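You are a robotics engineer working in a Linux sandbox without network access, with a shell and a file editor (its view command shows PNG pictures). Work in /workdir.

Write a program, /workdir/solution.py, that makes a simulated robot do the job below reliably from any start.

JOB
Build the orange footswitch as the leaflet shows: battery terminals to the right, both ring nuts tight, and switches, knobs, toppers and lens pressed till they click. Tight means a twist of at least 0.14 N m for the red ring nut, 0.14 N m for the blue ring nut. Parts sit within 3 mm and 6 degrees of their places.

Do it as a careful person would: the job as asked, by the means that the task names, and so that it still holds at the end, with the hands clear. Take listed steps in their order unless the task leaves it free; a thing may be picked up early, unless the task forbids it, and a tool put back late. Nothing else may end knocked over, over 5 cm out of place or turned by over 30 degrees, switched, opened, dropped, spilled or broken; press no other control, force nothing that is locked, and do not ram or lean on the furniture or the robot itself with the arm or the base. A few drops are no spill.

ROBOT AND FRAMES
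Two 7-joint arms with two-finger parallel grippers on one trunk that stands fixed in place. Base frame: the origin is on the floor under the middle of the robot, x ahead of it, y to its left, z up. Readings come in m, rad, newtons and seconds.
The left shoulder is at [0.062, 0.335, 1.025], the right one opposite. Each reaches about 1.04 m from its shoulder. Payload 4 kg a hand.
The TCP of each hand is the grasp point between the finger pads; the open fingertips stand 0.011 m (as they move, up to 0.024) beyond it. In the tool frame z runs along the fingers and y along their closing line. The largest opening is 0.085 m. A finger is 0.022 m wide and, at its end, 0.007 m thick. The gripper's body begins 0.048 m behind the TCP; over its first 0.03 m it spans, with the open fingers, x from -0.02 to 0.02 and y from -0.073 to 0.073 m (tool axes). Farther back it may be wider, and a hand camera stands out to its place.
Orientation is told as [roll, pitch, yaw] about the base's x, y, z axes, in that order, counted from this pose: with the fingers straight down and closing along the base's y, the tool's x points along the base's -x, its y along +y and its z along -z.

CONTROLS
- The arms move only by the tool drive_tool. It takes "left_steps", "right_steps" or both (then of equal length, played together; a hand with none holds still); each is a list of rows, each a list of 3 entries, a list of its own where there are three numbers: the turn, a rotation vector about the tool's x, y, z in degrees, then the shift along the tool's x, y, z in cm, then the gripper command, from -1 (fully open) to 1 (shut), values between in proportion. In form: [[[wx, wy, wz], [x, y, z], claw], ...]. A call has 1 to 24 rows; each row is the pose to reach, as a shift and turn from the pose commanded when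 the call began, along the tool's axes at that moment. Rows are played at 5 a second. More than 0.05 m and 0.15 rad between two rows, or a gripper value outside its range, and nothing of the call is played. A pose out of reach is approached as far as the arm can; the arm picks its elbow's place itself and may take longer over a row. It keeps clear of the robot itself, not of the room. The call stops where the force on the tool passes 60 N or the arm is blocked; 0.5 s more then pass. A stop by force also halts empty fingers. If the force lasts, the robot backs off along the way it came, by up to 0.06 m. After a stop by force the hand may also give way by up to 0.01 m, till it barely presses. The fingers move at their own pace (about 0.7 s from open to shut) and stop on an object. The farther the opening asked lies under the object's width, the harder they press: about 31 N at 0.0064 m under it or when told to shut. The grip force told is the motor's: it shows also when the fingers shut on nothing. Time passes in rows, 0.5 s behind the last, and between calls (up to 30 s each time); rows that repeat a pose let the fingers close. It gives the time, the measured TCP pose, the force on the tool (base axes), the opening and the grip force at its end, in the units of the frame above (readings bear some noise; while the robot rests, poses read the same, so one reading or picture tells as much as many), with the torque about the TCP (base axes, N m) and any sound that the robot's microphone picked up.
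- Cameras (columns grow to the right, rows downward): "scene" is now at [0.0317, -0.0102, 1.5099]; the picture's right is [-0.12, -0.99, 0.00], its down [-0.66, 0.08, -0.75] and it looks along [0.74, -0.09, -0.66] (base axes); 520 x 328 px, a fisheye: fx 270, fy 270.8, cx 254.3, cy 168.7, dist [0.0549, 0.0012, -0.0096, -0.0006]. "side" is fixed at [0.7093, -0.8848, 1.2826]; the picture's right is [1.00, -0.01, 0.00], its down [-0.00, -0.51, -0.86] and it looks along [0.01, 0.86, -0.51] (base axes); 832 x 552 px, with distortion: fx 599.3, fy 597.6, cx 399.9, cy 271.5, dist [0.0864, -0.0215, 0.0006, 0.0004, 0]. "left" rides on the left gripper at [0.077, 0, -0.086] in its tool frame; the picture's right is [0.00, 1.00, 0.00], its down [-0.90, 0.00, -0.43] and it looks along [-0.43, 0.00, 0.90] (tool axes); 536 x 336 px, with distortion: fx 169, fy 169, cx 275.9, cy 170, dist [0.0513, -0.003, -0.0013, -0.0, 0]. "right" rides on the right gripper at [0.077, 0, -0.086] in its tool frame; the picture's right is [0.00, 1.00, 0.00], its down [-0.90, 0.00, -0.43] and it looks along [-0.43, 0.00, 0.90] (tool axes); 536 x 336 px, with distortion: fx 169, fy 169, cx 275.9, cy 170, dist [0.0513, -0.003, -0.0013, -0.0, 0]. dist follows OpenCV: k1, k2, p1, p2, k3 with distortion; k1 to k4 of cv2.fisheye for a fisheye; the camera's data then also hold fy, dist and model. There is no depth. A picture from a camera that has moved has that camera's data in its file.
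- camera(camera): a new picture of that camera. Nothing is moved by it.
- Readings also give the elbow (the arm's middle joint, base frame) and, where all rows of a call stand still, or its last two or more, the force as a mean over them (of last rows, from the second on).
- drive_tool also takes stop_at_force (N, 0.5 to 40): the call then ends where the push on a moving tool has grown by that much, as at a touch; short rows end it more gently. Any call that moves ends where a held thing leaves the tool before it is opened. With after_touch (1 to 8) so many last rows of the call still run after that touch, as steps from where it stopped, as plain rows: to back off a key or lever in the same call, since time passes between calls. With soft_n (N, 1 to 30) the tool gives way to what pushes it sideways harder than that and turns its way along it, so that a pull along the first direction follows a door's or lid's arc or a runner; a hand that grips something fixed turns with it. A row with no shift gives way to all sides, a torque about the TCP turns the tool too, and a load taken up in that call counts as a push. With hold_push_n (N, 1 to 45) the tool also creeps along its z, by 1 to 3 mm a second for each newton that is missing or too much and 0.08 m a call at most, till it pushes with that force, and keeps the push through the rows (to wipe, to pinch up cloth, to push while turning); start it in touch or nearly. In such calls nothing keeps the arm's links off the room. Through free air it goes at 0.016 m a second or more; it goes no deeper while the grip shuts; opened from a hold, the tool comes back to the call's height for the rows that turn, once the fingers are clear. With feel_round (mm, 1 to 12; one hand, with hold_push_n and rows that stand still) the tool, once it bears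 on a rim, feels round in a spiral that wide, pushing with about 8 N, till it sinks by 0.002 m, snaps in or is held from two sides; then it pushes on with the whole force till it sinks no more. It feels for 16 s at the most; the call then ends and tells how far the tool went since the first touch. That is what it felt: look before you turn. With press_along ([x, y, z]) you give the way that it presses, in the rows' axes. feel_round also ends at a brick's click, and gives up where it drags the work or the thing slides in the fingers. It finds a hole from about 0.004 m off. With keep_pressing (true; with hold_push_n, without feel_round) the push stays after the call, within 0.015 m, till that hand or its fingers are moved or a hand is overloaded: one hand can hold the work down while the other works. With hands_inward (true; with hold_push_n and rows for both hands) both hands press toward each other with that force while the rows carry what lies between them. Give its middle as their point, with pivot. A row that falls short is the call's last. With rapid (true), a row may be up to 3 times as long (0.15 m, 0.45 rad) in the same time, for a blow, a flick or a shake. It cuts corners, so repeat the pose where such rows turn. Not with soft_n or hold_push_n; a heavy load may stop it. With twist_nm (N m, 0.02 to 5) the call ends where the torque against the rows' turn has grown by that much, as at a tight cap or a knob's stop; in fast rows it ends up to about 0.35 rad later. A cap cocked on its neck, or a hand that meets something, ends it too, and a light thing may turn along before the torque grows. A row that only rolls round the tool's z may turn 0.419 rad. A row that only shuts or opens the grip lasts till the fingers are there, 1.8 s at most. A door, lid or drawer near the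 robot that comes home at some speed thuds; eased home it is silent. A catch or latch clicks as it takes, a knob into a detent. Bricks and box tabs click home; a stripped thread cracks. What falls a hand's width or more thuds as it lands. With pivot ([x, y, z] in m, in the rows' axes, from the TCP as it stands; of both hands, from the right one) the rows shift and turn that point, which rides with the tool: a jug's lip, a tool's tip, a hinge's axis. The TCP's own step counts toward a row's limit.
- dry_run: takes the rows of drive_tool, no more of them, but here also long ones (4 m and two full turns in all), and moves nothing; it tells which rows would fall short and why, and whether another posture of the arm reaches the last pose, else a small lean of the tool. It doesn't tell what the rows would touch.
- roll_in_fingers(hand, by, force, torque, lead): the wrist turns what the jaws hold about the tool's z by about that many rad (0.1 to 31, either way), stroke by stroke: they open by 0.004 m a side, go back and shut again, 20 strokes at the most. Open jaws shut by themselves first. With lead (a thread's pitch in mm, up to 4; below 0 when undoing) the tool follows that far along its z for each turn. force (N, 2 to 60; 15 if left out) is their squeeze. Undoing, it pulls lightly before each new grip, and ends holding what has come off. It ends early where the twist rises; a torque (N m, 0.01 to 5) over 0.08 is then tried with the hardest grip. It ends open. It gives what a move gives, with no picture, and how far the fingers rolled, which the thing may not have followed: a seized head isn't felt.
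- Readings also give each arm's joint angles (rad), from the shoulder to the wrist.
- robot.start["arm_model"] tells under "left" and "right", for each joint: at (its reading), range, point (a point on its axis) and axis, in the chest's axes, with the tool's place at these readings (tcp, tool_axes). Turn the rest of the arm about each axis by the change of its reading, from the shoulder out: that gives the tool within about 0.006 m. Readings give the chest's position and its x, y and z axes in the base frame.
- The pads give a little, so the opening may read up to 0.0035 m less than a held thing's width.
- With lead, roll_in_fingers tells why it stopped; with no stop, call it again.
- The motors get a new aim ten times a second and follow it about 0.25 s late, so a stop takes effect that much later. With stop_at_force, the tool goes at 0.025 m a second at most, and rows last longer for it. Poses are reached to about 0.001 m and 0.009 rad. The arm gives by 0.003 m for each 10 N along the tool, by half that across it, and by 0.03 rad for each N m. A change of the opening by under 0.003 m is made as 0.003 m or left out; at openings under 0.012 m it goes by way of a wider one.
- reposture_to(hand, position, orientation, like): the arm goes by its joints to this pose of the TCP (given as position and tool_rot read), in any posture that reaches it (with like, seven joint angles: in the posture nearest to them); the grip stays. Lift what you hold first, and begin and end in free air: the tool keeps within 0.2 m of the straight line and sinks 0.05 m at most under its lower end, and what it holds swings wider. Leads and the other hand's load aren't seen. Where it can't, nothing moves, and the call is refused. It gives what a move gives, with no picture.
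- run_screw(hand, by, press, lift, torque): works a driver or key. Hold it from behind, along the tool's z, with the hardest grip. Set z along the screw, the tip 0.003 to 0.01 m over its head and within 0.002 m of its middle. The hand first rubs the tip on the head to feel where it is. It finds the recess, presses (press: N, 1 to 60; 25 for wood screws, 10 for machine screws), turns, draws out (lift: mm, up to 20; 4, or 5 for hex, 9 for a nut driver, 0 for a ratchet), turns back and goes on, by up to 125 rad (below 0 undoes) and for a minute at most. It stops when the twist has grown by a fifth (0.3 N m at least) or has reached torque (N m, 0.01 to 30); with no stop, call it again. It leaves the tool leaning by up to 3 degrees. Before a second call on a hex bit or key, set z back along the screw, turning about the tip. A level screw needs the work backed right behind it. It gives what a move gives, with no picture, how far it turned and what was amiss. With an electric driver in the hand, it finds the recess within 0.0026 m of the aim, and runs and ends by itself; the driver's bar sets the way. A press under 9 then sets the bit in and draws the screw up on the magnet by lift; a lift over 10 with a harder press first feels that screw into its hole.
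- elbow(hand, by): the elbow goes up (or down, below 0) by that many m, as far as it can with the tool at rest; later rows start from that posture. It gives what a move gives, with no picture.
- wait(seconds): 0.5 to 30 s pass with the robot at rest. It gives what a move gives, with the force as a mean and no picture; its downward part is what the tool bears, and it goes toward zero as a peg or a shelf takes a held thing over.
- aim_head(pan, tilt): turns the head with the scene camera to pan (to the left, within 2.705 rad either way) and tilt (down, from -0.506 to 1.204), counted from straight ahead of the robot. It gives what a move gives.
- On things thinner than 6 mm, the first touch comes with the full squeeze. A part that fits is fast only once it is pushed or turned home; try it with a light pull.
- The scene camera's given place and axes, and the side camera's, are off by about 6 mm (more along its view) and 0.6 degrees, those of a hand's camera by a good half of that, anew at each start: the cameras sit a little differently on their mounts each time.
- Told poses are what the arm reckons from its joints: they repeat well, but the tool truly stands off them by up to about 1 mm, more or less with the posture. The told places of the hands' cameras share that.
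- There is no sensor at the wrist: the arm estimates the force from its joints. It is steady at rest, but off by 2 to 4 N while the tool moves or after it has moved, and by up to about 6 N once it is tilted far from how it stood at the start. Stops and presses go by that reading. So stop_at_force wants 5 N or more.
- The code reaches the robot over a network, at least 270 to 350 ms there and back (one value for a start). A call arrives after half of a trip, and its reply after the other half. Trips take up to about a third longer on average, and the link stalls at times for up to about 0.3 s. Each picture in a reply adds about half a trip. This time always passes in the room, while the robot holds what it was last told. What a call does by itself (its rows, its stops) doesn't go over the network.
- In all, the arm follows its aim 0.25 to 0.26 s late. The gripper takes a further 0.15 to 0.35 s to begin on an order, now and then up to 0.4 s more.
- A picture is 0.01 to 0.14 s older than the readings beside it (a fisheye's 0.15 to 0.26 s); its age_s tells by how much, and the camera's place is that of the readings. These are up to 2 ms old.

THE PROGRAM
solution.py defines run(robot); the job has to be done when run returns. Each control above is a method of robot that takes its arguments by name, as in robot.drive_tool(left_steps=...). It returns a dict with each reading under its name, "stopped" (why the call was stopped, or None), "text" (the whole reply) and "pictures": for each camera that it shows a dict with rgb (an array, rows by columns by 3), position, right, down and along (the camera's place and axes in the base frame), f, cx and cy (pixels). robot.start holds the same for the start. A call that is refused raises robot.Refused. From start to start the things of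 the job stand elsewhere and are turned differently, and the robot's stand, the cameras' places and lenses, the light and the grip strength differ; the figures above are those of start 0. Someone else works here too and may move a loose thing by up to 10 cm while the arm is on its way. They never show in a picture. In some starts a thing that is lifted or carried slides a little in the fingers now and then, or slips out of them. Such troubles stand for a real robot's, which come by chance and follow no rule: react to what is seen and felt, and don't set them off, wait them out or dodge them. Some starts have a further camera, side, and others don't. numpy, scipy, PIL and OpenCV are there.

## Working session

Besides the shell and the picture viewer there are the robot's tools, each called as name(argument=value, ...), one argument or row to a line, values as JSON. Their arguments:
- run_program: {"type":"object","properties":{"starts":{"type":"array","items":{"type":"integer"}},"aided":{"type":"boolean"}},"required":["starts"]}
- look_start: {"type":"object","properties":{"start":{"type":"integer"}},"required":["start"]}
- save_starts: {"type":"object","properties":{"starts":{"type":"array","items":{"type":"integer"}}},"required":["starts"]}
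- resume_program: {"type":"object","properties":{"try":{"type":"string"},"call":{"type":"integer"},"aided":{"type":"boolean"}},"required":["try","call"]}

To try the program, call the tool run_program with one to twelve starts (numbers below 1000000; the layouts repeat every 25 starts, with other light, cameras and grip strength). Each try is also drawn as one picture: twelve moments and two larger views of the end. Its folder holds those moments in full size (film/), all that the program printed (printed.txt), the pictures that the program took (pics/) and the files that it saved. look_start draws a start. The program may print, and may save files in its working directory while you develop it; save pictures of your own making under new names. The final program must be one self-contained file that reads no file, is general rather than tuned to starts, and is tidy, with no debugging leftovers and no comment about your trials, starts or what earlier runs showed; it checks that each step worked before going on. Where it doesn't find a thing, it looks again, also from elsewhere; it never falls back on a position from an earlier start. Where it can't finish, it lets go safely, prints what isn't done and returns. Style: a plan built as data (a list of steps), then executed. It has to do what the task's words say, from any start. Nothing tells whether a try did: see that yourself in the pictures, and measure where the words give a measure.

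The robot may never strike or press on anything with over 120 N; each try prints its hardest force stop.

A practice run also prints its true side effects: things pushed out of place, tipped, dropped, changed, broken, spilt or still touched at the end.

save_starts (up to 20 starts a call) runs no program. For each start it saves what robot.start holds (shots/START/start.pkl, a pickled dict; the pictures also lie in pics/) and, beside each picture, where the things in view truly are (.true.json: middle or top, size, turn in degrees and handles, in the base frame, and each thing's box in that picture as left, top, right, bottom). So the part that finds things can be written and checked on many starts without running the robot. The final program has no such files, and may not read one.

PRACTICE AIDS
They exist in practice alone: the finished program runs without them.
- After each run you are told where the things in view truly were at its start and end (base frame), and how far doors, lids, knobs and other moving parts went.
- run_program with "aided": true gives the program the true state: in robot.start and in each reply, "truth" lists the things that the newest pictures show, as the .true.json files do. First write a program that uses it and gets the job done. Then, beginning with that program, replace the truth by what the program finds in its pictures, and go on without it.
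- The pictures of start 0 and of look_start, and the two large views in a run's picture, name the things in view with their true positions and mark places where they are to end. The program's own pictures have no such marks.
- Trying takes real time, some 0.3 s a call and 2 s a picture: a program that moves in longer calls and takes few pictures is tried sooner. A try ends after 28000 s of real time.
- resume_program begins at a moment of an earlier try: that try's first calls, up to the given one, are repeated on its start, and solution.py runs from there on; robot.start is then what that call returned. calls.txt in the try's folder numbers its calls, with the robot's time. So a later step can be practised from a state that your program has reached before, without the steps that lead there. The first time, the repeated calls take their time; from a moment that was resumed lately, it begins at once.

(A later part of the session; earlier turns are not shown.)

run_program(
  starts=[11000,11001,11002,11003,11004,11005,11006,11007,11008,11009,11010,11011],
)

```text
start 11000: the program ran to its end; ended at 1513 s after 572 calls; force stops 0; side effects: none; picture: runs/037_start11000/film.png
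truly, at the start (base frame, m): green battery middle [0.775, 0.311, 0.762], turned -77.0 degrees; nylon washer middle [0.786, -0.29, 0.766], turned -90.0 degrees; nylon washer middle [0.786, -0.37, 0.766], turned -90.0 degrees; circuit card middle [0.681, 0.11, 0.781], turned -90.0 degrees; orange cover middle [0.816, 0.084, 0.776], turned 179.0 degrees; red stomp switch middle [0.721, 0.26, 0.782], turned -90.0 degrees; red ring nut middle [0.74, -0.34, 0.761], turned 27.0 degrees; red switch topper middle [0.668, -0.235, 0.763], turned -77.0 degrees; blue stomp switch middle [0.611, 0.27, 0.767], turned -58.0 degrees; blue ring nut middle [0.72, -0.392, 0.761], turned -74.0 degrees; blue switch topper middle [0.622, -0.379, 0.763], turned 60.0 degrees; fluted knob middle [0.796, -0.46, 0.766], turned -90.0 degrees; fluted knob middle [0.763, -0.441, 0.766], turned -170.0 degrees; fluted knob middle [0.67, -0.444, 0.766], turned 32.0 degrees; yellow lens middle [0.533, -0.423, 0.751], turned 23.0 degrees; footswitch plate middle [0.696, -0.1, 0.772], turned -90.0 degrees
truly, at the end (base frame, m): green battery middle [0.698, -0.099, 0.769], turned -90.0 degrees; nylon washer middle [0.697, -0.167, 0.801], turned -86.0 degrees; nylon washer middle [0.697, -0.031, 0.801], turned -127.0 degrees; circuit card middle [0.698, -0.099, 0.797], turned -90.0 degrees; orange cover middle [0.697, -0.099, 0.78], turned -90.0 degrees; red stomp switch middle [0.697, -0.032, 0.798], turned -90.0 degrees; red ring nut middle [0.697, -0.032, 0.807], turned 54.0 degrees; red switch topper middle [0.697, -0.032, 0.821], turned -34.0 degrees; blue stomp switch middle [0.697, -0.168, 0.798], turned 0.0 degrees; blue ring nut middle [0.697, -0.168, 0.807], turned -28.0 degrees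; blue switch topper middle [0.697, -0.168, 0.821], turned 77.0 degrees; fluted knob middle [0.705, -0.127, 0.81], turned -16.0 degrees; fluted knob middle [0.706, -0.099, 0.81], turned 158.0 degrees; fluted knob middle [0.706, -0.071, 0.81], turned 30.0 degrees; yellow lens middle [0.683, -0.099, 0.807], turned -48.0 degrees; teal t-shirt middle [0.684, 0.441, 0.789], its own corners (two of the hem, then the upper outer ends) [[0.692, 0.348, 0.748], [0.665, 0.452, 0.747], [0.813, 0.361, 0.757], [0.624, 0.372, 0.746]], the middle of its top edge [0.716, 0.552, 0.75], 12% lying open
Setback with the lens: the fingers met something at the lens
The footswitch is built.

start 11001: the program ran to its end; ended at 1728 s after 680 calls; force stops 0; side effects: none; picture: runs/037_start11001/film.png
truly, at the start (base frame, m): green battery middle [0.817, 0.249, 0.765], turned 113.0 degrees; nylon washer middle [0.786, -0.29, 0.766], turned -90.0 degrees; nylon washer middle [0.786, -0.37, 0.766], turned -90.0 degrees; circuit card middle [0.681, 0.11, 0.781], turned -90.0 degrees; orange cover middle [0.859, -0.004, 0.773], turned 5.0 degrees; red stomp switch middle [0.756, 0.269, 0.767], turned 65.0 degrees; red ring nut middle [0.721, -0.264, 0.761], turned 165.0 degrees; red switch topper middle [0.637, -0.236, 0.763], turned 121.0 degrees; blue stomp switch middle [0.675, 0.302, 0.767], turned 82.0 degrees; blue ring nut middle [0.73, -0.353, 0.761], turned 139.0 degrees; blue switch topper middle [0.68, -0.316, 0.763], turned 132.0 degrees; fluted knob middle [0.819, -0.471, 0.766], turned 72.0 degrees; fluted knob middle [0.718, -0.43, 0.766], turned 84.0 degrees; fluted knob middle [0.637, -0.427, 0.766], turned 103.0 degrees; yellow lens middle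 [0.513, -0.426, 0.751], turned -54.0 degrees; footswitch plate middle [0.696, -0.1, 0.772], turned -90.0 degrees
truly, at the end (base frame, m): green battery middle [0.696, -0.099, 0.769], turned -90.0 degrees; nylon washer middle [0.696, -0.167, 0.801], turned -146.0 degrees; nylon washer middle [0.696, -0.032, 0.801], turned -74.0 degrees; circuit card middle [0.696, -0.099, 0.797], turned -90.0 degrees; orange cover middle [0.696, -0.099, 0.78], turned -90.0 degrees; red stomp switch middle [0.696, -0.032, 0.798], turned 180.0 degrees; red ring nut middle [0.696, -0.032, 0.807], turned -173.0 degrees; red switch topper middle [0.696, -0.032, 0.821], turned 161.0 degrees; blue stomp switch middle [0.696, -0.168, 0.798], turned 0.0 degrees; blue ring nut middle [0.696, -0.168, 0.807], turned -178.0 degrees; blue switch topper middle [0.696, -0.168, 0.821], turned 144.0 degrees; fluted knob middle [0.704, -0.071, 0.81], turned 132.0 degrees; fluted knob middle [0.704, -0.127, 0.81], turned 148.0 degrees; fluted knob middle [0.704, -0.099, 0.81], turned 121.0 degrees; yellow lens middle [0.681, -0.099, 0.807], turned -100.0 degrees; teal t-shirt middle [0.683, 0.442, 0.789], its own corners (two of the hem, then the upper outer ends) [[0.692, 0.348, 0.748], [0.664, 0.452, 0.747], [0.812, 0.361, 0.757], [0.624, 0.373, 0.746]], the middle of its top edge [0.716, 0.552, 0.75], 12% lying open
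Setback with the cover: the cover slipped in the fingers
The footswitch is built.

start 11002: the program ran to its end; ended at 118 s after 56 calls; force stops 0; side effects: none; picture: runs/037_start11002/film.png
truly, at the start (base frame, m): green battery middle [0.786, 0.255, 0.765], turned -90.0 degrees; nylon washer middle [0.786, -0.29, 0.766], turned -90.0 degrees; nylon washer middle [0.786, -0.37, 0.766], turned -90.0 degrees; circuit card middle [0.681, 0.11, 0.781], turned -90.0 degrees; orange cover middle [0.889, -0.094, 0.764], turned 85.0 degrees; red stomp switch middle [0.76, 0.332, 0.755], turned 73.0 degrees; red ring nut middle [0.678, -0.242, 0.761], turned -148.0 degrees; red switch topper middle [0.648, -0.317, 0.763], turned -33.0 degrees; blue stomp switch middle [0.579, 0.278, 0.767], turned -151.0 degrees; blue ring nut middle [0.698, -0.4, 0.761], turned 82.0 degrees; blue switch topper middle [0.627, -0.401, 0.763], turned 16.0 degrees; fluted knob middle [0.82, -0.465, 0.766], turned -131.0 degrees; fluted knob middle [0.775, -0.443, 0.766], turned 179.0 degrees; fluted knob middle [0.652, -0.474, 0.766], turned 72.0 degrees; yellow lens middle [0.549, -0.467, 0.763], turned 118.0 degrees; footswitch plate middle [0.696, -0.1, 0.772], turned -90.0 degrees
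truly, at the end (base frame, m): green battery middle [0.786, 0.255, 0.765], turned -90.0 degrees; nylon washer middle [0.786, -0.29, 0.766], turned -90.0 degrees; nylon washer middle [0.786, -0.37, 0.766], turned -90.0 degrees; circuit card middle [0.681, 0.11, 0.781], turned -90.0 degrees; orange cover middle [0.889, -0.094, 0.764], turned 85.0 degrees; red stomp switch middle [0.76, 0.332, 0.755], turned 73.0 degrees; red ring nut middle [0.678, -0.242, 0.761], turned -148.0 degrees; red switch topper middle [0.648, -0.317, 0.763], turned -33.0 degrees; blue stomp switch middle [0.579, 0.278, 0.767], turned -151.0 degrees; blue ring nut middle [0.698, -0.4, 0.761], turned 82.0 degrees; blue switch topper middle [0.627, -0.401, 0.763], turned 16.0 degrees; fluted knob middle [0.82, -0.465, 0.766], turned -131.0 degrees; fluted knob middle [0.775, -0.443, 0.766], turned 179.0 degrees; fluted knob middle [0.652, -0.474, 0.766], turned 72.0 degrees; yellow lens middle [0.549, -0.467, 0.763], turned 118.0 degrees; footswitch plate middle [0.696, -0.1, 0.772], turned -90.0 degrees
Setback with the battery: the right arm was stopped: out of reach, approached as far as the arm can: row 5 (row 5: joint 1 at its end (1 is at the shoulder); short by 0.036 m and 0.0 rad)
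Setback with the battery: the right arm was stopped: out of reach, approached as far as the arm can: row 5 (row 5: joint 1 at its end (1 is at the shoulder); short by 0.031 m and 0.017 rad)
Setback with the battery: the right arm was stopped: out of reach, approached as far as the arm can: row 5 (row 5: joint 1 at its end (1 is at the shoulder); short by 0.035 m and 0.0 rad)
Setback with the battery: the right arm was stopped: out of reach, approached as far as the arm can: row 5 (row 5: joint 1 at its end (1 is at the shoulder); short by 0.036 m and 0.0 rad)
Setback with the battery: the right arm was stopped: out of reach, approached as far as the arm can: row 5 (row 5: joint 1 at its end (1 is at the shoulder); short by 0.034 m and 0.0 rad)
Setback with the battery: the right arm was stopped: out of reach, approached as far as the arm can: row 5 (row 5: joint 1 at its end (1 is at the shoulder); short by 0.031 m and 0.017 rad)
Setback with the battery: the right arm was stopped: out of reach, approached as far as the arm can: row 5 (row 5: joint 1 at its end (1 is at the shoulder); short by 0.035 m and 0.0 rad)
Setback with the battery: the right arm was stopped: out of reach, approached as far as the arm can: row 5 (row 5: joint 1 at its end (1 is at the shoulder); short by 0.031 m and 0.0 rad)
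Not done: lay the battery, press the red switch, press the blue switch, lay the card, lay the cover, lay the washer, lay the washer, screw the red ring nut, screw the blue ring nut, press the knob, press the knob, press the knob, press the red topper, press the blue topper, press the lens

start 11003: the program ran to its end; ended at 1448 s after 661 calls; force stops 0; side effects: none; picture: runs/037_start11003/film.png
truly, at the start (base frame, m): green battery middle [0.759, 0.411, 0.762], turned -64.0 degrees; nylon washer middle [0.786, -0.19, 0.766], turned -90.0 degrees; nylon washer middle [0.786, -0.27, 0.766], turned -90.0 degrees; circuit card middle [0.681, 0.21, 0.781], turned -90.0 degrees; orange cover middle [0.797, 0.144, 0.776], turned -101.0 degrees; red stomp switch middle [0.691, 0.363, 0.767], turned 166.0 degrees; red ring nut middle [0.741, -0.208, 0.761], turned -143.0 degrees; red switch topper middle [0.607, -0.193, 0.763], turned -86.0 degrees; blue stomp switch middle [0.588, 0.327, 0.767], turned 32.0 degrees; blue ring nut middle [0.721, -0.27, 0.761], turned -90.0 degrees; blue switch topper middle [0.62, -0.262, 0.763], turned 128.0 degrees; fluted knob middle [0.779, -0.34, 0.766], turned 148.0 degrees; fluted knob middle [0.723, -0.361, 0.766], turned 30.0 degrees; fluted knob middle [0.686, -0.36, 0.766], turned -90.0 degrees; yellow lens middle [0.646, -0.337, 0.763], turned 25.0 degrees; footswitch plate middle [0.696, 0.0, 0.772], turned -90.0 degrees
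truly, at the end (base frame, m): green battery middle [0.696, 0.0, 0.769], turned -90.0 degrees; nylon washer middle [0.786, -0.19, 0.766], turned -90.0 degrees; nylon washer middle [0.786, -0.27, 0.766], turned -90.0 degrees; circuit card middle [0.697, 0.177, 0.78], turned -84.0 degrees; orange cover middle [0.797, 0.144, 0.776], turned -101.0 degrees; red stomp switch middle [0.696, 0.068, 0.798], turned -89.0 degrees; red ring nut middle [0.741, -0.208, 0.761], turned -143.0 degrees; red switch topper middle [0.607, -0.193, 0.763], turned -86.0 degrees; blue stomp switch middle [0.696, -0.068, 0.798], turned 1.0 degrees; blue ring nut middle [0.721, -0.27, 0.761], turned -90.0 degrees; blue switch topper middle [0.62, -0.262, 0.763], turned 128.0 degrees; fluted knob middle [0.779, -0.34, 0.766], turned 148.0 degrees; fluted knob middle [0.723, -0.361, 0.766], turned 30.0 degrees; fluted knob middle [0.686, -0.36, 0.766], turned -90.0 degrees; yellow lens middle [0.646, -0.337, 0.763], turned 25.0 degrees; teal t-shirt middle [0.684, 0.541, 0.789], its own corners (two of the hem, then the upper outer ends) [[0.692, 0.448, 0.748], [0.665, 0.552, 0.747], [0.813, 0.461, 0.757], [0.624, 0.472, 0.746]], the middle of its top edge [0.716, 0.652, 0.75], 12% lying open
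Setback with the battery: the battery slipped in the fingers
Setback with the card: the card slipped in the fingers
Setback with the card: the card slipped in the fingers
Setback with the card: the card slipped in the fingers
Setback with the card: the card slipped in the fingers
Setback with the card: the card slipped in the fingers
Setback with the card: the card slipped in the fingers
Setback with the card: the card slipped in the fingers
Setback with the card: the card slipped in the fingers
Not done: lay the card, lay the cover, lay the washer, lay the washer, screw the red ring nut, screw the blue ring nut, press the knob, press the knob, press the knob, press the red topper, press the blue topper, press the lens

start 11004: the program ran to its end; ended at 1556 s after 581 calls; force stops 0; side effects: none; picture: runs/037_start11004/film.png
truly, at the start (base frame, m): green battery middle [0.795, 0.295, 0.765], turned 78.0 degrees; nylon washer middle [0.786, -0.29, 0.766], turned -90.0 degrees; nylon washer middle [0.786, -0.37, 0.766], turned -90.0 degrees; circuit card middle [0.681, 0.11, 0.781], turned -90.0 degrees; orange cover middle [0.861, 0.207, 0.773], turned -13.0 degrees; red stomp switch middle [0.665, 0.289, 0.767], turned 48.0 degrees; red ring nut middle [0.688, -0.277, 0.761], turned -9.0 degrees; red switch topper middle [0.609, -0.341, 0.763], turned 46.0 degrees; blue stomp switch middle [0.558, 0.212, 0.767], turned 174.0 degrees; blue ring nut middle [0.721, -0.37, 0.761], turned -90.0 degrees; blue switch topper middle [0.645, -0.392, 0.763], turned -176.0 degrees; fluted knob middle [0.779, -0.423, 0.766], turned -174.0 degrees; fluted knob middle [0.741, -0.46, 0.766], turned -90.0 degrees; fluted knob middle [0.663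, -0.447, 0.766], turned -60.0 degrees; yellow lens middle [0.594, -0.473, 0.763], turned -167.0 degrees
truly, at the end (base frame, m): green battery middle [0.697, -0.099, 0.769], turned -90.0 degrees; nylon washer middle [0.696, -0.168, 0.801], turned -79.0 degrees; nylon washer middle [0.697, -0.032, 0.801], turned -65.0 degrees; circuit card middle [0.698, -0.1, 0.797], turned -90.0 degrees; orange cover middle [0.697, -0.1, 0.78], turned -90.0 degrees; red stomp switch middle [0.697, -0.032, 0.798], turned 90.0 degrees; red ring nut middle [0.697, -0.032, 0.807], turned 23.0 degrees; red switch topper middle [0.697, -0.032, 0.821], turned 74.0 degrees; blue stomp switch middle [0.697, -0.168, 0.798], turned 0.0 degrees; blue ring nut middle [0.697, -0.168, 0.807], turned -65.0 degrees; blue switch topper middle [0.697, -0.168, 0.821], turned -153.0 degrees; fluted knob middle [0.706, -0.128, 0.81], turned 151.0 degrees; fluted knob middle [0.706, -0.072, 0.81], turned -59.0 degrees; fluted knob middle [0.706, -0.1, 0.81], turned 17.0 degrees; yellow lens middle [0.683, -0.1, 0.807], turned -112.0 degrees; teal t-shirt middle [0.684, 0.441, 0.789], its own corners (two of the hem, then the upper outer ends) [[0.692, 0.348, 0.748], [0.665, 0.452, 0.747], [0.813, 0.361, 0.757], [0.624, 0.372, 0.746]], the middle of its top edge [0.716, 0.552, 0.75], 12% lying open
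The footswitch is built.

start 11005: the program ran to its end; ended at 1482 s after 567 calls; force stops 0; side effects: none; picture: runs/037_start11005/film.png
truly, at the start (base frame, m): green battery middle [0.786, 0.255, 0.765], turned -90.0 degrees; nylon washer middle [0.786, -0.29, 0.766], turned -90.0 degrees; nylon washer middle [0.786, -0.37, 0.766], turned -90.0 degrees; circuit card middle [0.681, 0.11, 0.781], turned -90.0 degrees; orange cover middle [0.608, 0.106, 0.776], turned -93.0 degrees; red stomp switch middle [0.689, 0.3, 0.767], turned 90.0 degrees; red ring nut middle [0.703, -0.268, 0.761], turned 169.0 degrees; red switch topper middle [0.55, -0.24, 0.763], turned -31.0 degrees; blue stomp switch middle [0.617, 0.245, 0.767], turned 45.0 degrees; blue ring nut middle [0.712, -0.319, 0.761], turned 158.0 degrees; blue switch topper middle [0.581, -0.337, 0.763], turned 173.0 degrees; fluted knob middle [0.802, -0.422, 0.766], turned 119.0 degrees; fluted knob middle [0.741, -0.46, 0.766], turned -90.0 degrees; fluted knob middle [0.722, -0.412, 0.766], turned 19.0 degrees; yellow lens middle [0.644, -0.43, 0.763], turned 44.0 degrees; footswitch plate middle [0.696, -0.1, 0.772], turned -90.0 degrees
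truly, at the end (base frame, m): green battery middle [0.697, -0.099, 0.769], turned -90.0 degrees; nylon washer middle [0.697, -0.032, 0.801], turned 7.0 degrees; nylon washer middle [0.697, -0.167, 0.801], turned -140.0 degrees; circuit card middle [0.698, -0.1, 0.797], turned -90.0 degrees; orange cover middle [0.697, -0.1, 0.78], turned -90.0 degrees; red stomp switch middle [0.697, -0.032, 0.798], turned 90.0 degrees; red ring nut middle [0.697, -0.032, 0.807], turned -162.0 degrees; red switch topper middle [0.697, -0.032, 0.821], turned 100.0 degrees; blue stomp switch middle [0.697, -0.168, 0.798], turned 180.0 degrees; blue ring nut middle [0.697, -0.168, 0.807], turned 176.0 degrees; blue switch topper middle [0.697, -0.168, 0.821], turned -178.0 degrees; fluted knob middle [0.706, -0.1, 0.81], turned -75.0 degrees; fluted knob middle [0.706, -0.072, 0.81], turned -21.0 degrees; fluted knob middle [0.705, -0.128, 0.81], turned 57.0 degrees; yellow lens middle [0.683, -0.1, 0.807], turned 22.0 degrees; teal t-shirt middle [0.684, 0.442, 0.788], its own corners (two of the hem, then the upper outer ends) [[0.692, 0.348, 0.748], [0.665, 0.452, 0.747], [0.813, 0.361, 0.757], [0.624, 0.372, 0.746]], the middle of its top edge [0.716, 0.552, 0.75], 12% lying open
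Setback with the card: the card slipped in the fingers
The footswitch is built.

start 11006: the program ran to its end; ended at 1712 s after 662 calls; force stops 0; side effects: none; picture: runs/037_start11006/film.png
truly, at the start (base frame, m): green battery middle [0.766, 0.296, 0.765], turned -133.0 degrees; nylon washer middle [0.786, -0.24, 0.766], turned -90.0 degrees; nylon washer middle [0.786, -0.32, 0.766], turned -90.0 degrees; circuit card middle [0.681, 0.16, 0.781], turned -90.0 degrees; orange cover middle [0.851, 0.104, 0.771], turned 89.0 degrees; red stomp switch middle [0.756, 0.367, 0.759], turned 42.0 degrees; red ring nut middle [0.682, -0.188, 0.761], turned -111.0 degrees; red switch topper middle [0.618, -0.191, 0.763], turned -39.0 degrees; blue stomp switch middle [0.571, 0.289, 0.767], turned 84.0 degrees; blue ring nut middle [0.657, -0.299, 0.761], turned 113.0 degrees; blue switch topper middle [0.59, -0.235, 0.763], turned 148.0 degrees; fluted knob middle [0.796, -0.41, 0.766], turned -90.0 degrees; fluted knob middle [0.753, -0.377, 0.766], turned 97.0 degrees; fluted knob middle [0.686, -0.41, 0.766], turned -90.0 degrees; yellow lens middle [0.555, -0.379, 0.763], turned -139.0 degrees; folded teal t-shirt middle [0.707, -0.633, 0.774], turned -89.0 degrees
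truly, at the end (base frame, m): green battery middle [0.697, -0.049, 0.769], turned -90.0 degrees; nylon washer middle [0.697, 0.019, 0.801], turned -53.0 degrees; nylon washer middle [0.697, -0.118, 0.801], turned -115.0 degrees; circuit card middle [0.697, -0.05, 0.797], turned -90.0 degrees; orange cover middle [0.697, -0.05, 0.78], turned -90.0 degrees; red stomp switch middle [0.697, 0.018, 0.798], turned 90.0 degrees; red ring nut middle [0.697, 0.018, 0.807], turned -112.0 degrees; red switch topper middle [0.697, 0.018, 0.821], turned -23.0 degrees; blue stomp switch middle [0.697, -0.118, 0.798], turned 0.0 degrees; blue ring nut middle [0.697, -0.118, 0.807], turned 128.0 degrees; blue switch topper middle [0.697, -0.118, 0.821], turned 153.0 degrees; fluted knob middle [0.705, -0.05, 0.81], turned 39.0 degrees; fluted knob middle [0.705, -0.022, 0.81], turned 115.0 degrees; fluted knob middle [0.705, -0.078, 0.81], turned -116.0 degrees; yellow lens middle [0.682, -0.05, 0.807], turned 154.0 degrees; teal t-shirt middle [0.683, 0.492, 0.788], its own corners (two of the hem, then the upper outer ends) [[0.692, 0.398, 0.748], [0.665, 0.502, 0.747], [0.813, 0.411, 0.757], [0.624, 0.423, 0.746]], the middle of its top edge [0.716, 0.602, 0.75], 12% lying open
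Setback with the cover: the cover slipped in the fingers
The footswitch is built.

start 11007: the program ran to its end; ended at 1637 s after 631 calls; force stops 0; side effects: none; picture: runs/037_start11007/film.png
truly, at the start (base frame, m): green battery middle [0.786, 0.305, 0.765], turned -90.0 degrees; nylon washer middle [0.786, -0.24, 0.766], turned -90.0 degrees; nylon washer middle [0.786, -0.32, 0.766], turned -90.0 degrees; circuit card middle [0.681, 0.16, 0.781], turned -90.0 degrees; orange cover middle [0.844, 0.082, 0.774], turned -61.0 degrees; red stomp switch middle [0.746, 0.29, 0.767], turned -117.0 degrees; red ring nut middle [0.732, -0.222, 0.761], turned 2.0 degrees; red switch topper middle [0.596, -0.218, 0.763], turned -130.0 degrees; blue stomp switch middle [0.701, 0.346, 0.767], turned 115.0 degrees; blue ring nut middle [0.664, -0.299, 0.761], turned 154.0 degrees; blue switch topper middle [0.616, -0.321, 0.763], turned 82.0 degrees; fluted knob middle [0.819, -0.4, 0.766], turned -123.0 degrees; fluted knob middle [0.76, -0.367, 0.766], turned -129.0 degrees; fluted knob middle [0.676, -0.362, 0.766], turned -150.0 degrees; yellow lens middle [0.636, -0.37, 0.763], turned 44.0 degrees; footswitch plate middle [0.696, -0.05, 0.772], turned -90.0 degrees
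truly, at the end (base frame, m): green battery middle [0.698, -0.049, 0.769], turned -90.0 degrees; nylon washer middle [0.696, -0.118, 0.801], turned -65.0 degrees; nylon washer middle [0.696, 0.018, 0.801], turned -115.0 degrees; circuit card middle [0.697, -0.05, 0.797], turned -90.0 degrees; orange cover middle [0.697, -0.049, 0.78], turned -90.0 degrees; red stomp switch middle [0.697, 0.018, 0.798], turned 90.0 degrees; red ring nut middle [0.697, 0.018, 0.807], turned 22.0 degrees; red switch topper middle [0.697, 0.018, 0.821], turned -117.0 degrees; blue stomp switch middle [0.697, -0.118, 0.798], turned -90.0 degrees; blue ring nut middle [0.697, -0.118, 0.807], turned 156.0 degrees; blue switch topper middle [0.697, -0.118, 0.821], turned 111.0 degrees; fluted knob middle [0.705, -0.022, 0.81], turned -161.0 degrees; fluted knob middle [0.705, -0.05, 0.81], turned 91.0 degrees; fluted knob middle [0.705, -0.078, 0.81], turned -88.0 degrees; yellow lens middle [0.682, -0.05, 0.807], turned 82.0 degrees; teal t-shirt middle [0.684, 0.491, 0.789], its own corners (two of the hem, then the upper outer ends) [[0.692, 0.398, 0.748], [0.665, 0.502, 0.747], [0.813, 0.411, 0.757], [0.624, 0.422, 0.746]], the middle of its top edge [0.716, 0.602, 0.75], 12% lying open
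Setback with the washer: the washer doesn't sit right
The footswitch is built.

start 11008: the program ran to its end; ended at 1399 s after 532 calls; force stops 0; side effects: none; picture: runs/037_start11008/film.png
truly, at the start (base frame, m): green battery middle [0.818, 0.32, 0.765], turned 115.0 degrees; nylon washer middle [0.786, -0.24, 0.766], turned -90.0 degrees; nylon washer middle [0.786, -0.32, 0.766], turned -90.0 degrees; circuit card middle [0.681, 0.16, 0.781], turned -90.0 degrees; orange cover middle [0.866, 0.006, 0.773], turned 48.0 degrees; red stomp switch middle [0.721, 0.31, 0.782], turned -90.0 degrees; red ring nut middle [0.675, -0.21, 0.761], turned -55.0 degrees; red switch topper middle [0.617, -0.158, 0.763], turned -149.0 degrees; blue stomp switch middle [0.628, 0.299, 0.767], turned -16.0 degrees; blue ring nut middle [0.726, -0.225, 0.761], turned -4.0 degrees; blue switch topper middle [0.627, -0.256, 0.763], turned -39.0 degrees; fluted knob middle [0.785, -0.379, 0.766], turned -8.0 degrees; fluted knob middle [0.721, -0.376, 0.766], turned -180.0 degrees; fluted knob middle [0.62, -0.352, 0.766], turned -142.0 degrees; yellow lens middle [0.6, -0.426, 0.763], turned -120.0 degrees; footswitch plate middle [0.696, -0.05, 0.772], turned -90.0 degrees
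truly, at the end (base frame, m): green battery middle [0.697, -0.05, 0.769], turned -90.0 degrees; nylon washer middle [0.696, -0.117, 0.801], turned -80.0 degrees; nylon washer middle [0.697, 0.018, 0.801], turned -35.0 degrees; circuit card middle [0.697, -0.05, 0.797], turned -90.0 degrees; orange cover middle [0.697, -0.05, 0.78], turned -91.0 degrees; red stomp switch middle [0.697, 0.018, 0.798], turned -90.0 degrees; red ring nut middle [0.697, 0.018, 0.807], turned 4.0 degrees; red switch topper middle [0.697, 0.018, 0.821], turned -148.0 degrees; blue stomp switch middle [0.696, -0.118, 0.798], turned 0.0 degrees; blue ring nut middle [0.696, -0.118, 0.807], turned 10.0 degrees; blue switch topper middle [0.696, -0.118, 0.821], turned -36.0 degrees; fluted knob middle [0.705, -0.05, 0.81], turned 34.0 degrees; fluted knob middle [0.705, -0.078, 0.81], turned -119.0 degrees; fluted knob middle [0.705, -0.022, 0.81], turned -153.0 degrees; yellow lens middle [0.682, -0.05, 0.807], turned -86.0 degrees; teal t-shirt middle [0.684, 0.491, 0.789], its own corners (two of the hem, then the upper outer ends) [[0.692, 0.398, 0.748], [0.665, 0.502, 0.747], [0.813, 0.411, 0.757], [0.624, 0.422, 0.746]], the middle of its top edge [0.716, 0.602, 0.75], 12% lying open
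The footswitch is built.

start 11009: the program ran to its end; ended at 1551 s after 596 calls; force stops 0; side effects: none; picture: runs/037_start11009/film.png
truly, at the start (base frame, m): green battery middle [0.793, 0.336, 0.765], turned -58.0 degrees; nylon washer middle [0.786, -0.24, 0.766], turned -90.0 degrees; nylon washer middle [0.786, -0.32, 0.766], turned -90.0 degrees; circuit card middle [0.681, 0.16, 0.781], turned -90.0 degrees; orange cover middle [0.866, 0.226, 0.773], turned 4.0 degrees; red stomp switch middle [0.683, 0.337, 0.767], turned -11.0 degrees; red ring nut middle [0.743, -0.223, 0.761], turned -106.0 degrees; red switch topper middle [0.605, -0.172, 0.763], turned -51.0 degrees; blue stomp switch middle [0.613, 0.385, 0.755], turned 72.0 degrees; blue ring nut middle [0.705, -0.305, 0.761], turned -34.0 degrees; blue switch topper middle [0.602, -0.335, 0.763], turned -13.0 degrees; fluted knob middle [0.763, -0.371, 0.766], turned -176.0 degrees; fluted knob middle [0.72, -0.357, 0.766], turned 129.0 degrees; fluted knob middle [0.686, -0.41, 0.766], turned -90.0 degrees; yellow lens middle [0.646, -0.367, 0.763], turned 165.0 degrees; footswitch plate middle [0.696, -0.05, 0.772], turned -90.0 degrees
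truly, at the end (base frame, m): green battery middle [0.696, -0.05, 0.769], turned -90.0 degrees; nylon washer middle [0.697, 0.018, 0.801], turned -73.0 degrees; nylon washer middle [0.696, -0.118, 0.801], turned -112.0 degrees; circuit card middle [0.697, -0.051, 0.797], turned -91.0 degrees; orange cover middle [0.697, -0.05, 0.78], turned -90.0 degrees; red stomp switch middle [0.697, 0.018, 0.798], turned -180.0 degrees; red ring nut middle [0.697, 0.018, 0.807], turned -98.0 degrees; red switch topper middle [0.697, 0.018, 0.821], turned -43.0 degrees; blue stomp switch middle [0.697, -0.118, 0.798], turned 90.0 degrees; blue ring nut middle [0.697, -0.118, 0.807], turned -23.0 degrees; blue switch topper middle [0.697, -0.118, 0.821], turned 3.0 degrees; fluted knob middle [0.704, -0.079, 0.81], turned 146.0 degrees; fluted knob middle [0.705, -0.023, 0.81], turned 131.0 degrees; fluted knob middle [0.705, -0.051, 0.81], turned -114.0 degrees; yellow lens middle [0.682, -0.051, 0.807], turned -111.0 degrees; teal t-shirt middle [0.684, 0.492, 0.788], its own corners (two of the hem, then the upper outer ends) [[0.692, 0.398, 0.748], [0.665, 0.502, 0.747], [0.813, 0.411, 0.757], [0.624, 0.422, 0.746]], the middle of its top edge [0.716, 0.602, 0.75], 12% lying open
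The footswitch is built.

start 11010: the program ran to its end; ended at 1531 s after 579 calls; force stops 0; side effects: none; picture: runs/037_start11010/film.png
truly, at the start (base frame, m): green battery middle [0.806, 0.233, 0.765], turned -137.0 degrees; nylon washer middle [0.786, -0.29, 0.766], turned -90.0 degrees; nylon washer middle [0.786, -0.37, 0.766], turned -90.0 degrees; circuit card middle [0.681, 0.11, 0.781], turned -90.0 degrees; orange cover middle [0.848, 0.03, 0.774], turned -129.0 degrees; red stomp switch middle [0.666, 0.238, 0.767], turned -74.0 degrees; red ring nut middle [0.746, -0.244, 0.761], turned -155.0 degrees; red switch topper middle [0.622, -0.204, 0.763], turned 160.0 degrees; blue stomp switch middle [0.575, 0.209, 0.767], turned -95.0 degrees; blue ring nut middle [0.696, -0.335, 0.761], turned -58.0 degrees; blue switch topper middle [0.596, -0.368, 0.763], turned 118.0 degrees; fluted knob middle [0.823, -0.407, 0.766], turned 175.0 degrees; fluted knob middle [0.751, -0.479, 0.766], turned 42.0 degrees; fluted knob middle [0.649, -0.48, 0.766], turned 48.0 degrees; yellow lens middle [0.6, -0.41, 0.763], turned -11.0 degrees; folded teal t-shirt middle [0.707, -0.683, 0.774], turned -89.0 degrees
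truly, at the end (base frame, m): green battery middle [0.697, -0.102, 0.769], turned -90.0 degrees; nylon washer middle [0.697, -0.169, 0.801], turned -86.0 degrees; nylon washer middle [0.697, -0.033, 0.801], turned -59.0 degrees; circuit card middle [0.698, -0.101, 0.797], turned -90.0 degrees; orange cover middle [0.697, -0.102, 0.78], turned -90.0 degrees; red stomp switch middle [0.697, -0.033, 0.798], turned 180.0 degrees; red ring nut middle [0.697, -0.033, 0.807], turned -128.0 degrees; red switch topper middle [0.697, -0.033, 0.821], turned 180.0 degrees; blue stomp switch middle [0.697, -0.169, 0.798], turned 1.0 degrees; blue ring nut middle [0.697, -0.169, 0.807], turned -40.0 degrees; blue switch topper middle [0.697, -0.169, 0.821], turned 137.0 degrees; fluted knob middle [0.706, -0.129, 0.81], turned 122.0 degrees; fluted knob middle [0.706, -0.101, 0.81], turned 40.0 degrees; fluted knob middle [0.706, -0.073, 0.81], turned 58.0 degrees; yellow lens middle [0.683, -0.101, 0.807], turned 74.0 degrees; teal t-shirt middle [0.684, 0.441, 0.789], its own corners (two of the hem, then the upper outer ends) [[0.692, 0.348, 0.748], [0.665, 0.452, 0.747], [0.813, 0.361, 0.757], [0.624, 0.372, 0.746]], the middle of its top edge [0.716, 0.552, 0.75], 12% lying open
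The footswitch is built.

start 11011: the program ran to its end; ended at 1481 s after 578 calls; force stops 0; side effects: none; picture: runs/037_start11011/film.png
truly, at the start (base frame, m): green battery middle [0.786, 0.355, 0.765], turned -90.0 degrees; nylon washer middle [0.786, -0.19, 0.766], turned -90.0 degrees; nylon washer middle [0.786, -0.27, 0.766], turned -90.0 degrees; circuit card middle [0.681, 0.21, 0.781], turned -90.0 degrees; orange cover middle [0.888, -0.02, 0.771], turned -66.0 degrees; red stomp switch middle [0.721, 0.36, 0.782], turned -90.0 degrees; red ring nut middle [0.699, -0.229, 0.761], turned 23.0 degrees; red switch topper middle [0.51, -0.221, 0.751], turned 20.0 degrees; blue stomp switch middle [0.593, 0.227, 0.767], turned -118.0 degrees; blue ring nut middle [0.703, -0.283, 0.761], turned 142.0 degrees; blue switch topper middle [0.579, -0.291, 0.763], turned 173.0 degrees; fluted knob middle [0.773, -0.31, 0.766], turned -170.0 degrees; fluted knob middle [0.713, -0.361, 0.766], turned -67.0 degrees; fluted knob middle [0.644, -0.328, 0.766], turned -109.0 degrees; yellow lens middle [0.6, -0.368, 0.763], turned 106.0 degrees; footswitch plate middle [0.696, 0.0, 0.772], turned -90.0 degrees
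truly, at the end (base frame, m): green battery middle [0.697, 0.001, 0.769], turned -90.0 degrees; nylon washer middle [0.697, -0.068, 0.801], turned -70.0 degrees; nylon washer middle [0.697, 0.067, 0.801], turned -50.0 degrees; circuit card middle [0.697, 0.0, 0.797], turned -90.0 degrees; orange cover middle [0.697, 0.0, 0.78], turned -90.0 degrees; red stomp switch middle [0.697, 0.068, 0.798], turned -90.0 degrees; red ring nut middle [0.697, 0.068, 0.807], turned -22.0 degrees; red switch topper middle [0.697, 0.068, 0.821], turned -12.0 degrees; blue stomp switch middle [0.697, -0.068, 0.798], turned 90.0 degrees; blue ring nut middle [0.697, -0.068, 0.807], turned 157.0 degrees; blue switch topper middle [0.697, -0.068, 0.821], turned -168.0 degrees; fluted knob middle [0.705, -0.027, 0.81], turned -101.0 degrees; fluted knob middle [0.705, 0.001, 0.81], turned 87.0 degrees; fluted knob middle [0.705, 0.029, 0.81], turned -34.0 degrees; yellow lens middle [0.682, 0.0, 0.807], turned 147.0 degrees; teal t-shirt middle [0.684, 0.541, 0.789], its own corners (two of the hem, then the upper outer ends) [[0.692, 0.448, 0.748], [0.665, 0.552, 0.747], [0.813, 0.461, 0.757], [0.624, 0.472, 0.746]], the middle of its top edge [0.716, 0.652, 0.75], 12% lying open
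The footswitch is built.
```

```bash
cd /workdir/dev; wc -l src/*; cat src/4*.py
```

```text
   114 src/10_base.py
    99 src/15_shapes.py
   350 src/20_vision.py
   313 src/25_scene.py
   254 src/30_arm.py
   210 src/40_planner.py
    43 src/50_plan.py
   233 src/60_bench.py
   192 src/70_porter.py
   197 src/80_builder.py
    12 src/90_main.py
  2017 total


# ------------------------------------------------------------------ how to take things

# Points on the palm, the camera and the wrist. They lie too far apart to meet a thin obstacle unless it is widened.
BULK = np.vstack([skin(body, 18 * MM) for body in (
    finger_bodies(0)[-1], box((58, 98), 30, (-116, -78)), barrel((84, -95), (96, -190), sides=8))])


@functools.lru_cache(None)
def gripper_points(*openings):
    """Points on the whole gripper, with the fingers at these openings (mm)."""
    points = []
    for opening in openings:
        tip, link, knuckle = finger_bodies(opening * MM)[:3]
        near = np.vstack([skin(tip, 3.5 * MM), skin(link, 6 * MM)])
        points.append(near[near[:, 2] > tip_depth(opening * MM) - 0.022])
    points = np.vstack(points + [skin(knuckle, 9 * MM)])
    return np.vstack([points, points * [1, -1, 1], BULK])


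def overlap(T, points, relief):
    """How far each tool pose has to rise for these points of the tool to clear the relief."""
    rises = [np.zeros(0)]
    for done in range(0, len(T), 200):
        part = T[done:done + 200]
        X = points @ part[:, :3, :3].transpose(0, 2, 1) + part[:, None, :3, 3]
        rises.append((relief.at(X) - X[..., 2]).max(1))
    return np.concatenate(rises)


class Handling:
    """The grips for a kind of thing: tool poses in its frame, with the widths that the fingers meet.

    `across` lists the axes to close along and the widths there. With the thing upright, the
    fingertips stay `low` over its foot. It may be let go `slack` over its seat, and `drop` over
    the board when it is stood up.
    """

    def __init__(self, kind, across, low, tilts=(0, 7, 14, 22, 32), slack=1.5, drop=0):
        self.kind, self.slack, self.drop, grips = kind, slack * MM, drop * MM, []
        for axis, width in across:
            for y in (axis, -axis)[:1 if kind.spins > 1 else 2]:
                ups = [up for up in np.vstack([np.eye(3), -np.eye(3)]) if abs(up @ y) < 0.5 and self.lies_on(up)]
                for up, tilt in itertools.product(ups, np.union1d(tilts, np.negative(tilts)) * DEG):
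                    room = self.depth(up) - (low if up[2] > 0.5 else 2.5) * MM - 0.011 * abs(np.sin(tilt))
                    z = turn(tilt * y) @ -up
                    grips.append(self.grip(y, z, z * room / np.cos(tilt), width))
                for (a, b), lean in itertools.product(itertools.combinations(ups, 2), (24, 30, 37, 53, 60, 66)):
                    if abs(a @ b) < 0.5:
                        z = -(a * np.cos(lean * DEG) + b * np.sin(lean * DEG))
                        tip = sum(-up * (self.depth(up) - 1.5 * MM + self.drop * (up[2] > 0.5)
                                         - 0.011 * abs(np.cross(y, z) @ up)) for up in (a, b))
                        grips.append(self.grip(y, z, tip, width))
        self.tools, self.widths = (np.array(column) for column in zip(*grips))

    def risks(self, tools):
        """The cost of each grip, with the tool in these poses, if a round thing may be squeezed out of it."""
        along = tools[..., :3, 2]
        past_middle = (tools[..., :3, 3] * along).sum(-1) + tip_depth(self.widths * MM)
        bite = past_middle + 0.7 * self.kind.middle * abs(along[..., 2])
        return np.maximum(4 - bite / MM, 0) ** 2 * (self.kind.spins == 24)

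    def lies_on(self, up):
        return any(abs(up[2] - rest[2]) < 0.3 and (self.kind.spins > 1 or up @ rest > 0.9) for rest in self.kind.rests)

    def depth(self, up):
        return -(self.kind.corners @ up).min()

    @staticmethod
    def grip(y, z, tip, width):
        return pose(tip - tip_depth(width * MM) * z, np.c_[np.cross(y, z), y, z]), width


# A pick, and the tool's pose at the seat if the thing can go there in this grip.
Move = collections.namedtuple("Move", "arm width pick place")
# The costs of one more move, of mounting a thing straight from an uncertain pose, and of a pick in a tight spot.
MOVE_COST, DOUBT, TIGHT = 10, 30, 18
# How much wider than a thing the fingers may open (mm).
SPARES = (12, 8, 5)
# How far the pads may be skewed against a thing's sides (degrees) and, in a tight spot, slid along them (mm).
SKEWS, SLIDES = (0, -7, 7, -14, 14, -20, 20, -26, 26), (0, -6, 6)
# Pictures from above overstate how high cloth reaches, but it is at least this high over the board.
CLOTH_HEIGHT = 28 * MM


class Planner:
    """Finds the cheapest chain of picks and placings that brings a step's part to its seat.

    Tool poses that resemble the `shunned` ones cost more. `stops` are the poses in which the part can be
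    put down on the way, and `onward` tells what the rest of the chain costs from each.
    """

    def __init__(self, scene, arms, step, shunned):
        self.scene, self.arms, self.step, self.shunned = scene, arms, step, shunned
        self.handling, self.kind, self.here = step.handling, step.thing.kind, step.thing.pose
        self.hard = scene.obstacles(step.thing)
        self.near, self.broad = self.hard.widened(3), self.hard.widened(10)
        self.cloth = Relief(np.minimum(scene.cloth.cells, np.float32(scene.level + CLOTH_HEIGHT)))
        self.stops, self.onward = None, None

    def costs(self, poses, rise, strain, headroom=0.05, dodges=((0, 0),), grips=None):
        """For each pose, arm and grip: the cost of having the tool there, and the tool's pose.

        The tool may stand `rise` higher than the grip asks. `strain` is the cost of leaning it,
        and the arm must be able to go `headroom` up from there.
        """
        handling = self.handling
        tools, widths, risks = grips or (handling.tools, handling.widths, handling.risks(handling.tools))
        spins = np.array([spun(2 * np.pi * k / self.kind.spins) for k in range(self.kind.spins)])
        leans = np.array([pose(slid * MM * EX, turn(skew * DEG * EX)) for skew, slid in dodges])
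        tips = np.array([pose(EZ * (tip_depth(w * MM) - 0.008)) for w in widths])[:, None]
        variants = spins[None, :, None] @ (tools[:, None] @ tips @ leans @ np.linalg.inv(tips))[:, None]
        T = (poses[:, None, None, None] @ variants).reshape(len(poses), len(tools), -1, 4, 4)
        tilt = np.degrees(np.arccos(np.clip(-T[..., 2, 2], -1, 1)))
        cost = strain * tilt ** 2 + np.tile(np.square(dodges) @ [0.03, 0.2], len(spins)) + 20 * T[..., 2, 1] ** 2
        for bad in self.shunned:
            cost += 15 * ((np.linalg.norm(T[..., :3, :3] - bad[:3, :3], axis=(-2, -1)) < 0.5)
                          & (np.linalg.norm(T[..., :3, 3] - bad[:3, 3], axis=-1) < 0.04))
        sound = (tilt < 70) & (T[..., 2, 0] > -0.57) & (abs(T[..., 2, 1]) < 0.55)
        reached = np.zeros((len(self.arms),) + sound.shape, bool)
        for mask, arm in zip(reached, self.arms):
            raised = T[sound] + pose(headroom * EZ) - np.eye(4)
            mask[sound] = arm.reaches(T[sound]) & arm.reaches(raised, TRAVEL_REACH - MM)
        for width in np.unique(widths):
            chosen = reached.any(0) & (widths == width)[:, None]
            snug, wide = (gripper_points(width, width + spare) for spare in (SPARES[-1], SPARES[0]))
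            need = np.maximum(overlap(T[chosen], snug, self.hard), overlap(T[chosen], BULK, self.broad))
            need = np.maximum(need + 0.5 * MM, 0)
            cost[chosen] += np.where(need > rise, np.inf, need / MM)
            for relief, weight, most in ((self.near, 1, 6), (self.scene.cloth, 0.2, 40), (self.cloth, 1.5, 40)):
                cost[chosen] += weight * np.clip((overlap(T[chosen], wide, relief) - need) / MM + 0.5, 0, most)
            T[chosen, 2, 3] += need
        cost = np.where(reached, cost + risks[:, None], np.inf)
        if len(poses) == 1:
            cost += [0.3 * abs(arm.posture(T)[2] - arm.roll) for arm in self.arms]
        best = T[np.arange(len(poses))[:, None], np.arange(len(tools)), cost.argmin(-1)]
        return cost.min(-1).transpose(1, 0, 2), best.transpose(1, 0, 2, 3, 4)

    def on_board(self, P, margin):
        """Whether there is only bare board under the thing in this pose, and so many mm around it."""
        around = apply(P, self.kind.corners)[:, None] + barrel((2 * margin, 0), sides=8)
        return abs(self.hard.under(around.reshape(-1, 3)) - self.scene.level).max() < MM

    def find_stops(self, goal):
        """Poses in which the thing can be put down on free parts of the board."""
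        kind, scene = self.kind, self.scene
        spots = apply(scene.plate, [[x * MM, y * MM, 0] for x in range(-360, 361, 40) for y in (-118, -98, -75, 75)])
        detours = sum(np.linalg.norm(spots - P[:3, 3], axis=1) for P in (self.here, goal)) + abs(spots[:, 0] - 0.6)
        ups = [up for up in kind.rests if up[2] > 0.9 or abs(up[2]) < 0.3 and self.here[2, 2] < 0.7]
        axes = [scene.plate[:3, :3] @ turn(yaw * DEG * EZ) @ turn(swing(up, EZ))
                for up in ups for yaw in np.arange(0, 360 / (kind.spins if up[2] > 0.9 else 1), 22.5)]
        stops, used = [], []
        for spot in spots[np.argsort(detours)]:
            if len(used) < 10 and all(np.linalg.norm(spot - other) > 0.05 for other in used):
                poses = [pose(spot - kind.lowest(R) * EZ, R) for R in axes]
                fitting = [P for P in poses if self.on_board(P, 15)]
                stops += fitting
                used += [spot] * bool(fitting)
        return np.array(stops).reshape(-1, 4, 4)

    def by_stops(self, goal, end):
        """For each arm and grip: the cost of going on to the seat by way of one or more stops."""
        self.stops = self.find_stops(goal)
        if not len(self.stops):
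            return np.inf
        cost, _ = self.costs(self.stops, self.handling.drop + 1.5 * MM, 0.0015)
        way = 8 * sum(np.linalg.norm((self.stops - P)[:, :3, 3], axis=1) for P in (self.here, goal))
        via = np.inf
        for _ in range(3):
            self.onward = (cost + np.minimum(end, via)).min((1, 2)) + way + MOVE_COST
            via = (cost + self.onward[:, None, None]).min(0)
        return via

    def picks(self, skews=(0,), slides=(0,)):
        """For each arm and grip: the cost of taking the thing where it lies, and the tool's pose."""
        kind, here, dodges = self.kind, self.here, list(itertools.product(skews, slides))
        rise = max(0.3 * np.ptp(apply(here, kind.pieces[0].corners)[:, 2]), STAND_HEIGHT if kind.stand else 3 * MM)
        cost, tools = (a[0] for a in self.costs(here[None], rise, 0.0015, dodges=dodges))
        return cost + self.handling.risks(inv(here) @ tools), tools

    def first_move(self, straight=True):
        """The first move of the cheapest chain, if there is one. It leads `straight` to the seat only if allowed."""
        kind, here, goal = self.kind, self.here, self.step.seat(self.scene.plate)
        start, picks = self.picks()
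        end, places = (a[0] for a in self.costs(goal[None], self.handling.slack, 0.02, self.step.entry + 0.025))
        certain = here[2, 2] > 0.995 and self.on_board(here, 1)
        total = start + end + DOUBT * (not certain) + 1000 * (not straight)
        if not kind.stand and total.min() > min(start.min(), 5) + MOVE_COST:
            start, skewed = self.picks(SKEWS)
            if start.min() > TIGHT:
                start, skewed = self.picks(SKEWS, SLIDES)
            roundabout = start + self.by_stops(goal, end)
            if roundabout.min() < total.min():
                total, picks, places = roundabout, skewed, np.full(total.shape, None)
        if not np.isfinite(total.min()):
            return None
        a, g = np.unravel_index(total.argmin(), total.shape)
        if DEBUG: print("plan cost", round(start[a, g], 1), round(total[a, g], 1), certain)  #DBG
        return Move(self.arms[a], self.handling.widths[g], picks[a, g], places[a, g])

    def stop_for(self, arm):
        """Where best to put down the thing as it is held: its pose there, and the tool's."""
        grips = inv(arm.load.held)[None], np.array([round(arm.width / MM)]), np.zeros(1)
        cost, tools = (a[:, self.arms.index(arm), 0]
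                       for a in self.costs(self.stops, self.handling.drop + 5 * MM, 0.0015, grips=grips))
        n = (cost + self.onward).argmin()
        if not np.isfinite(cost[n]):
            raise Setback(f"no place to put the {self.step.thing.name} down was found")
        return self.stops[n], tools[n]
```

```bash
cd /workdir/runs; cat 037_start11002/calls.txt | head -60 | tr '\n' ';'; ls 037_start11002/pics | head -40; ls 037_start11003/pics | wc -l
```

```text
1 2.0 s drive_tool;2 4.3 s drive_tool;3 9.5 s drive_tool;4 14.6 s drive_tool;5 16.2 s elbow;6 17.2 s drive_tool;7 20.2 s drive_tool;8 21.6 s drive_tool;9 22.9 s drive_tool;10 25.1 s drive_tool;11 26.8 s drive_tool;12 30.2 s elbow;13 31.3 s drive_tool;14 34.5 s drive_tool;15 35.9 s drive_tool;16 37.3 s drive_tool;17 38.9 s drive_tool;18 40.6 s drive_tool;19 44.0 s elbow;20 45.1 s drive_tool;21 48.1 s drive_tool;22 49.7 s drive_tool;23 51.0 s drive_tool;24 52.6 s drive_tool;25 54.3 s drive_tool;26 57.7 s elbow;27 58.8 s drive_tool;28 61.8 s drive_tool;29 64.0 s drive_tool;30 65.2 s drive_tool;31 66.9 s drive_tool;32 68.5 s drive_tool;33 72.1 s elbow;34 73.2 s drive_tool;35 76.3 s drive_tool;36 77.9 s drive_tool;37 79.4 s drive_tool;38 80.8 s drive_tool;39 82.4 s drive_tool;40 85.5 s elbow;41 86.6 s drive_tool;42 89.6 s drive_tool;43 91.9 s drive_tool;44 93.2 s drive_tool;45 94.8 s drive_tool;46 96.4 s drive_tool;47 99.8 s elbow;48 101.0 s drive_tool;49 103.9 s drive_tool;50 105.5 s drive_tool;51 107.0 s drive_tool;52 109.2 s drive_tool;53 110.9 s drive_tool;54 114.0 s elbow;55 115.1 s drive_tool;56 118.0 s drive_tool;000_left.json
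000_left.png
000_right.json
000_right.png
000_scene.json
000_scene.png
000_side.json
000_side.png
362
```

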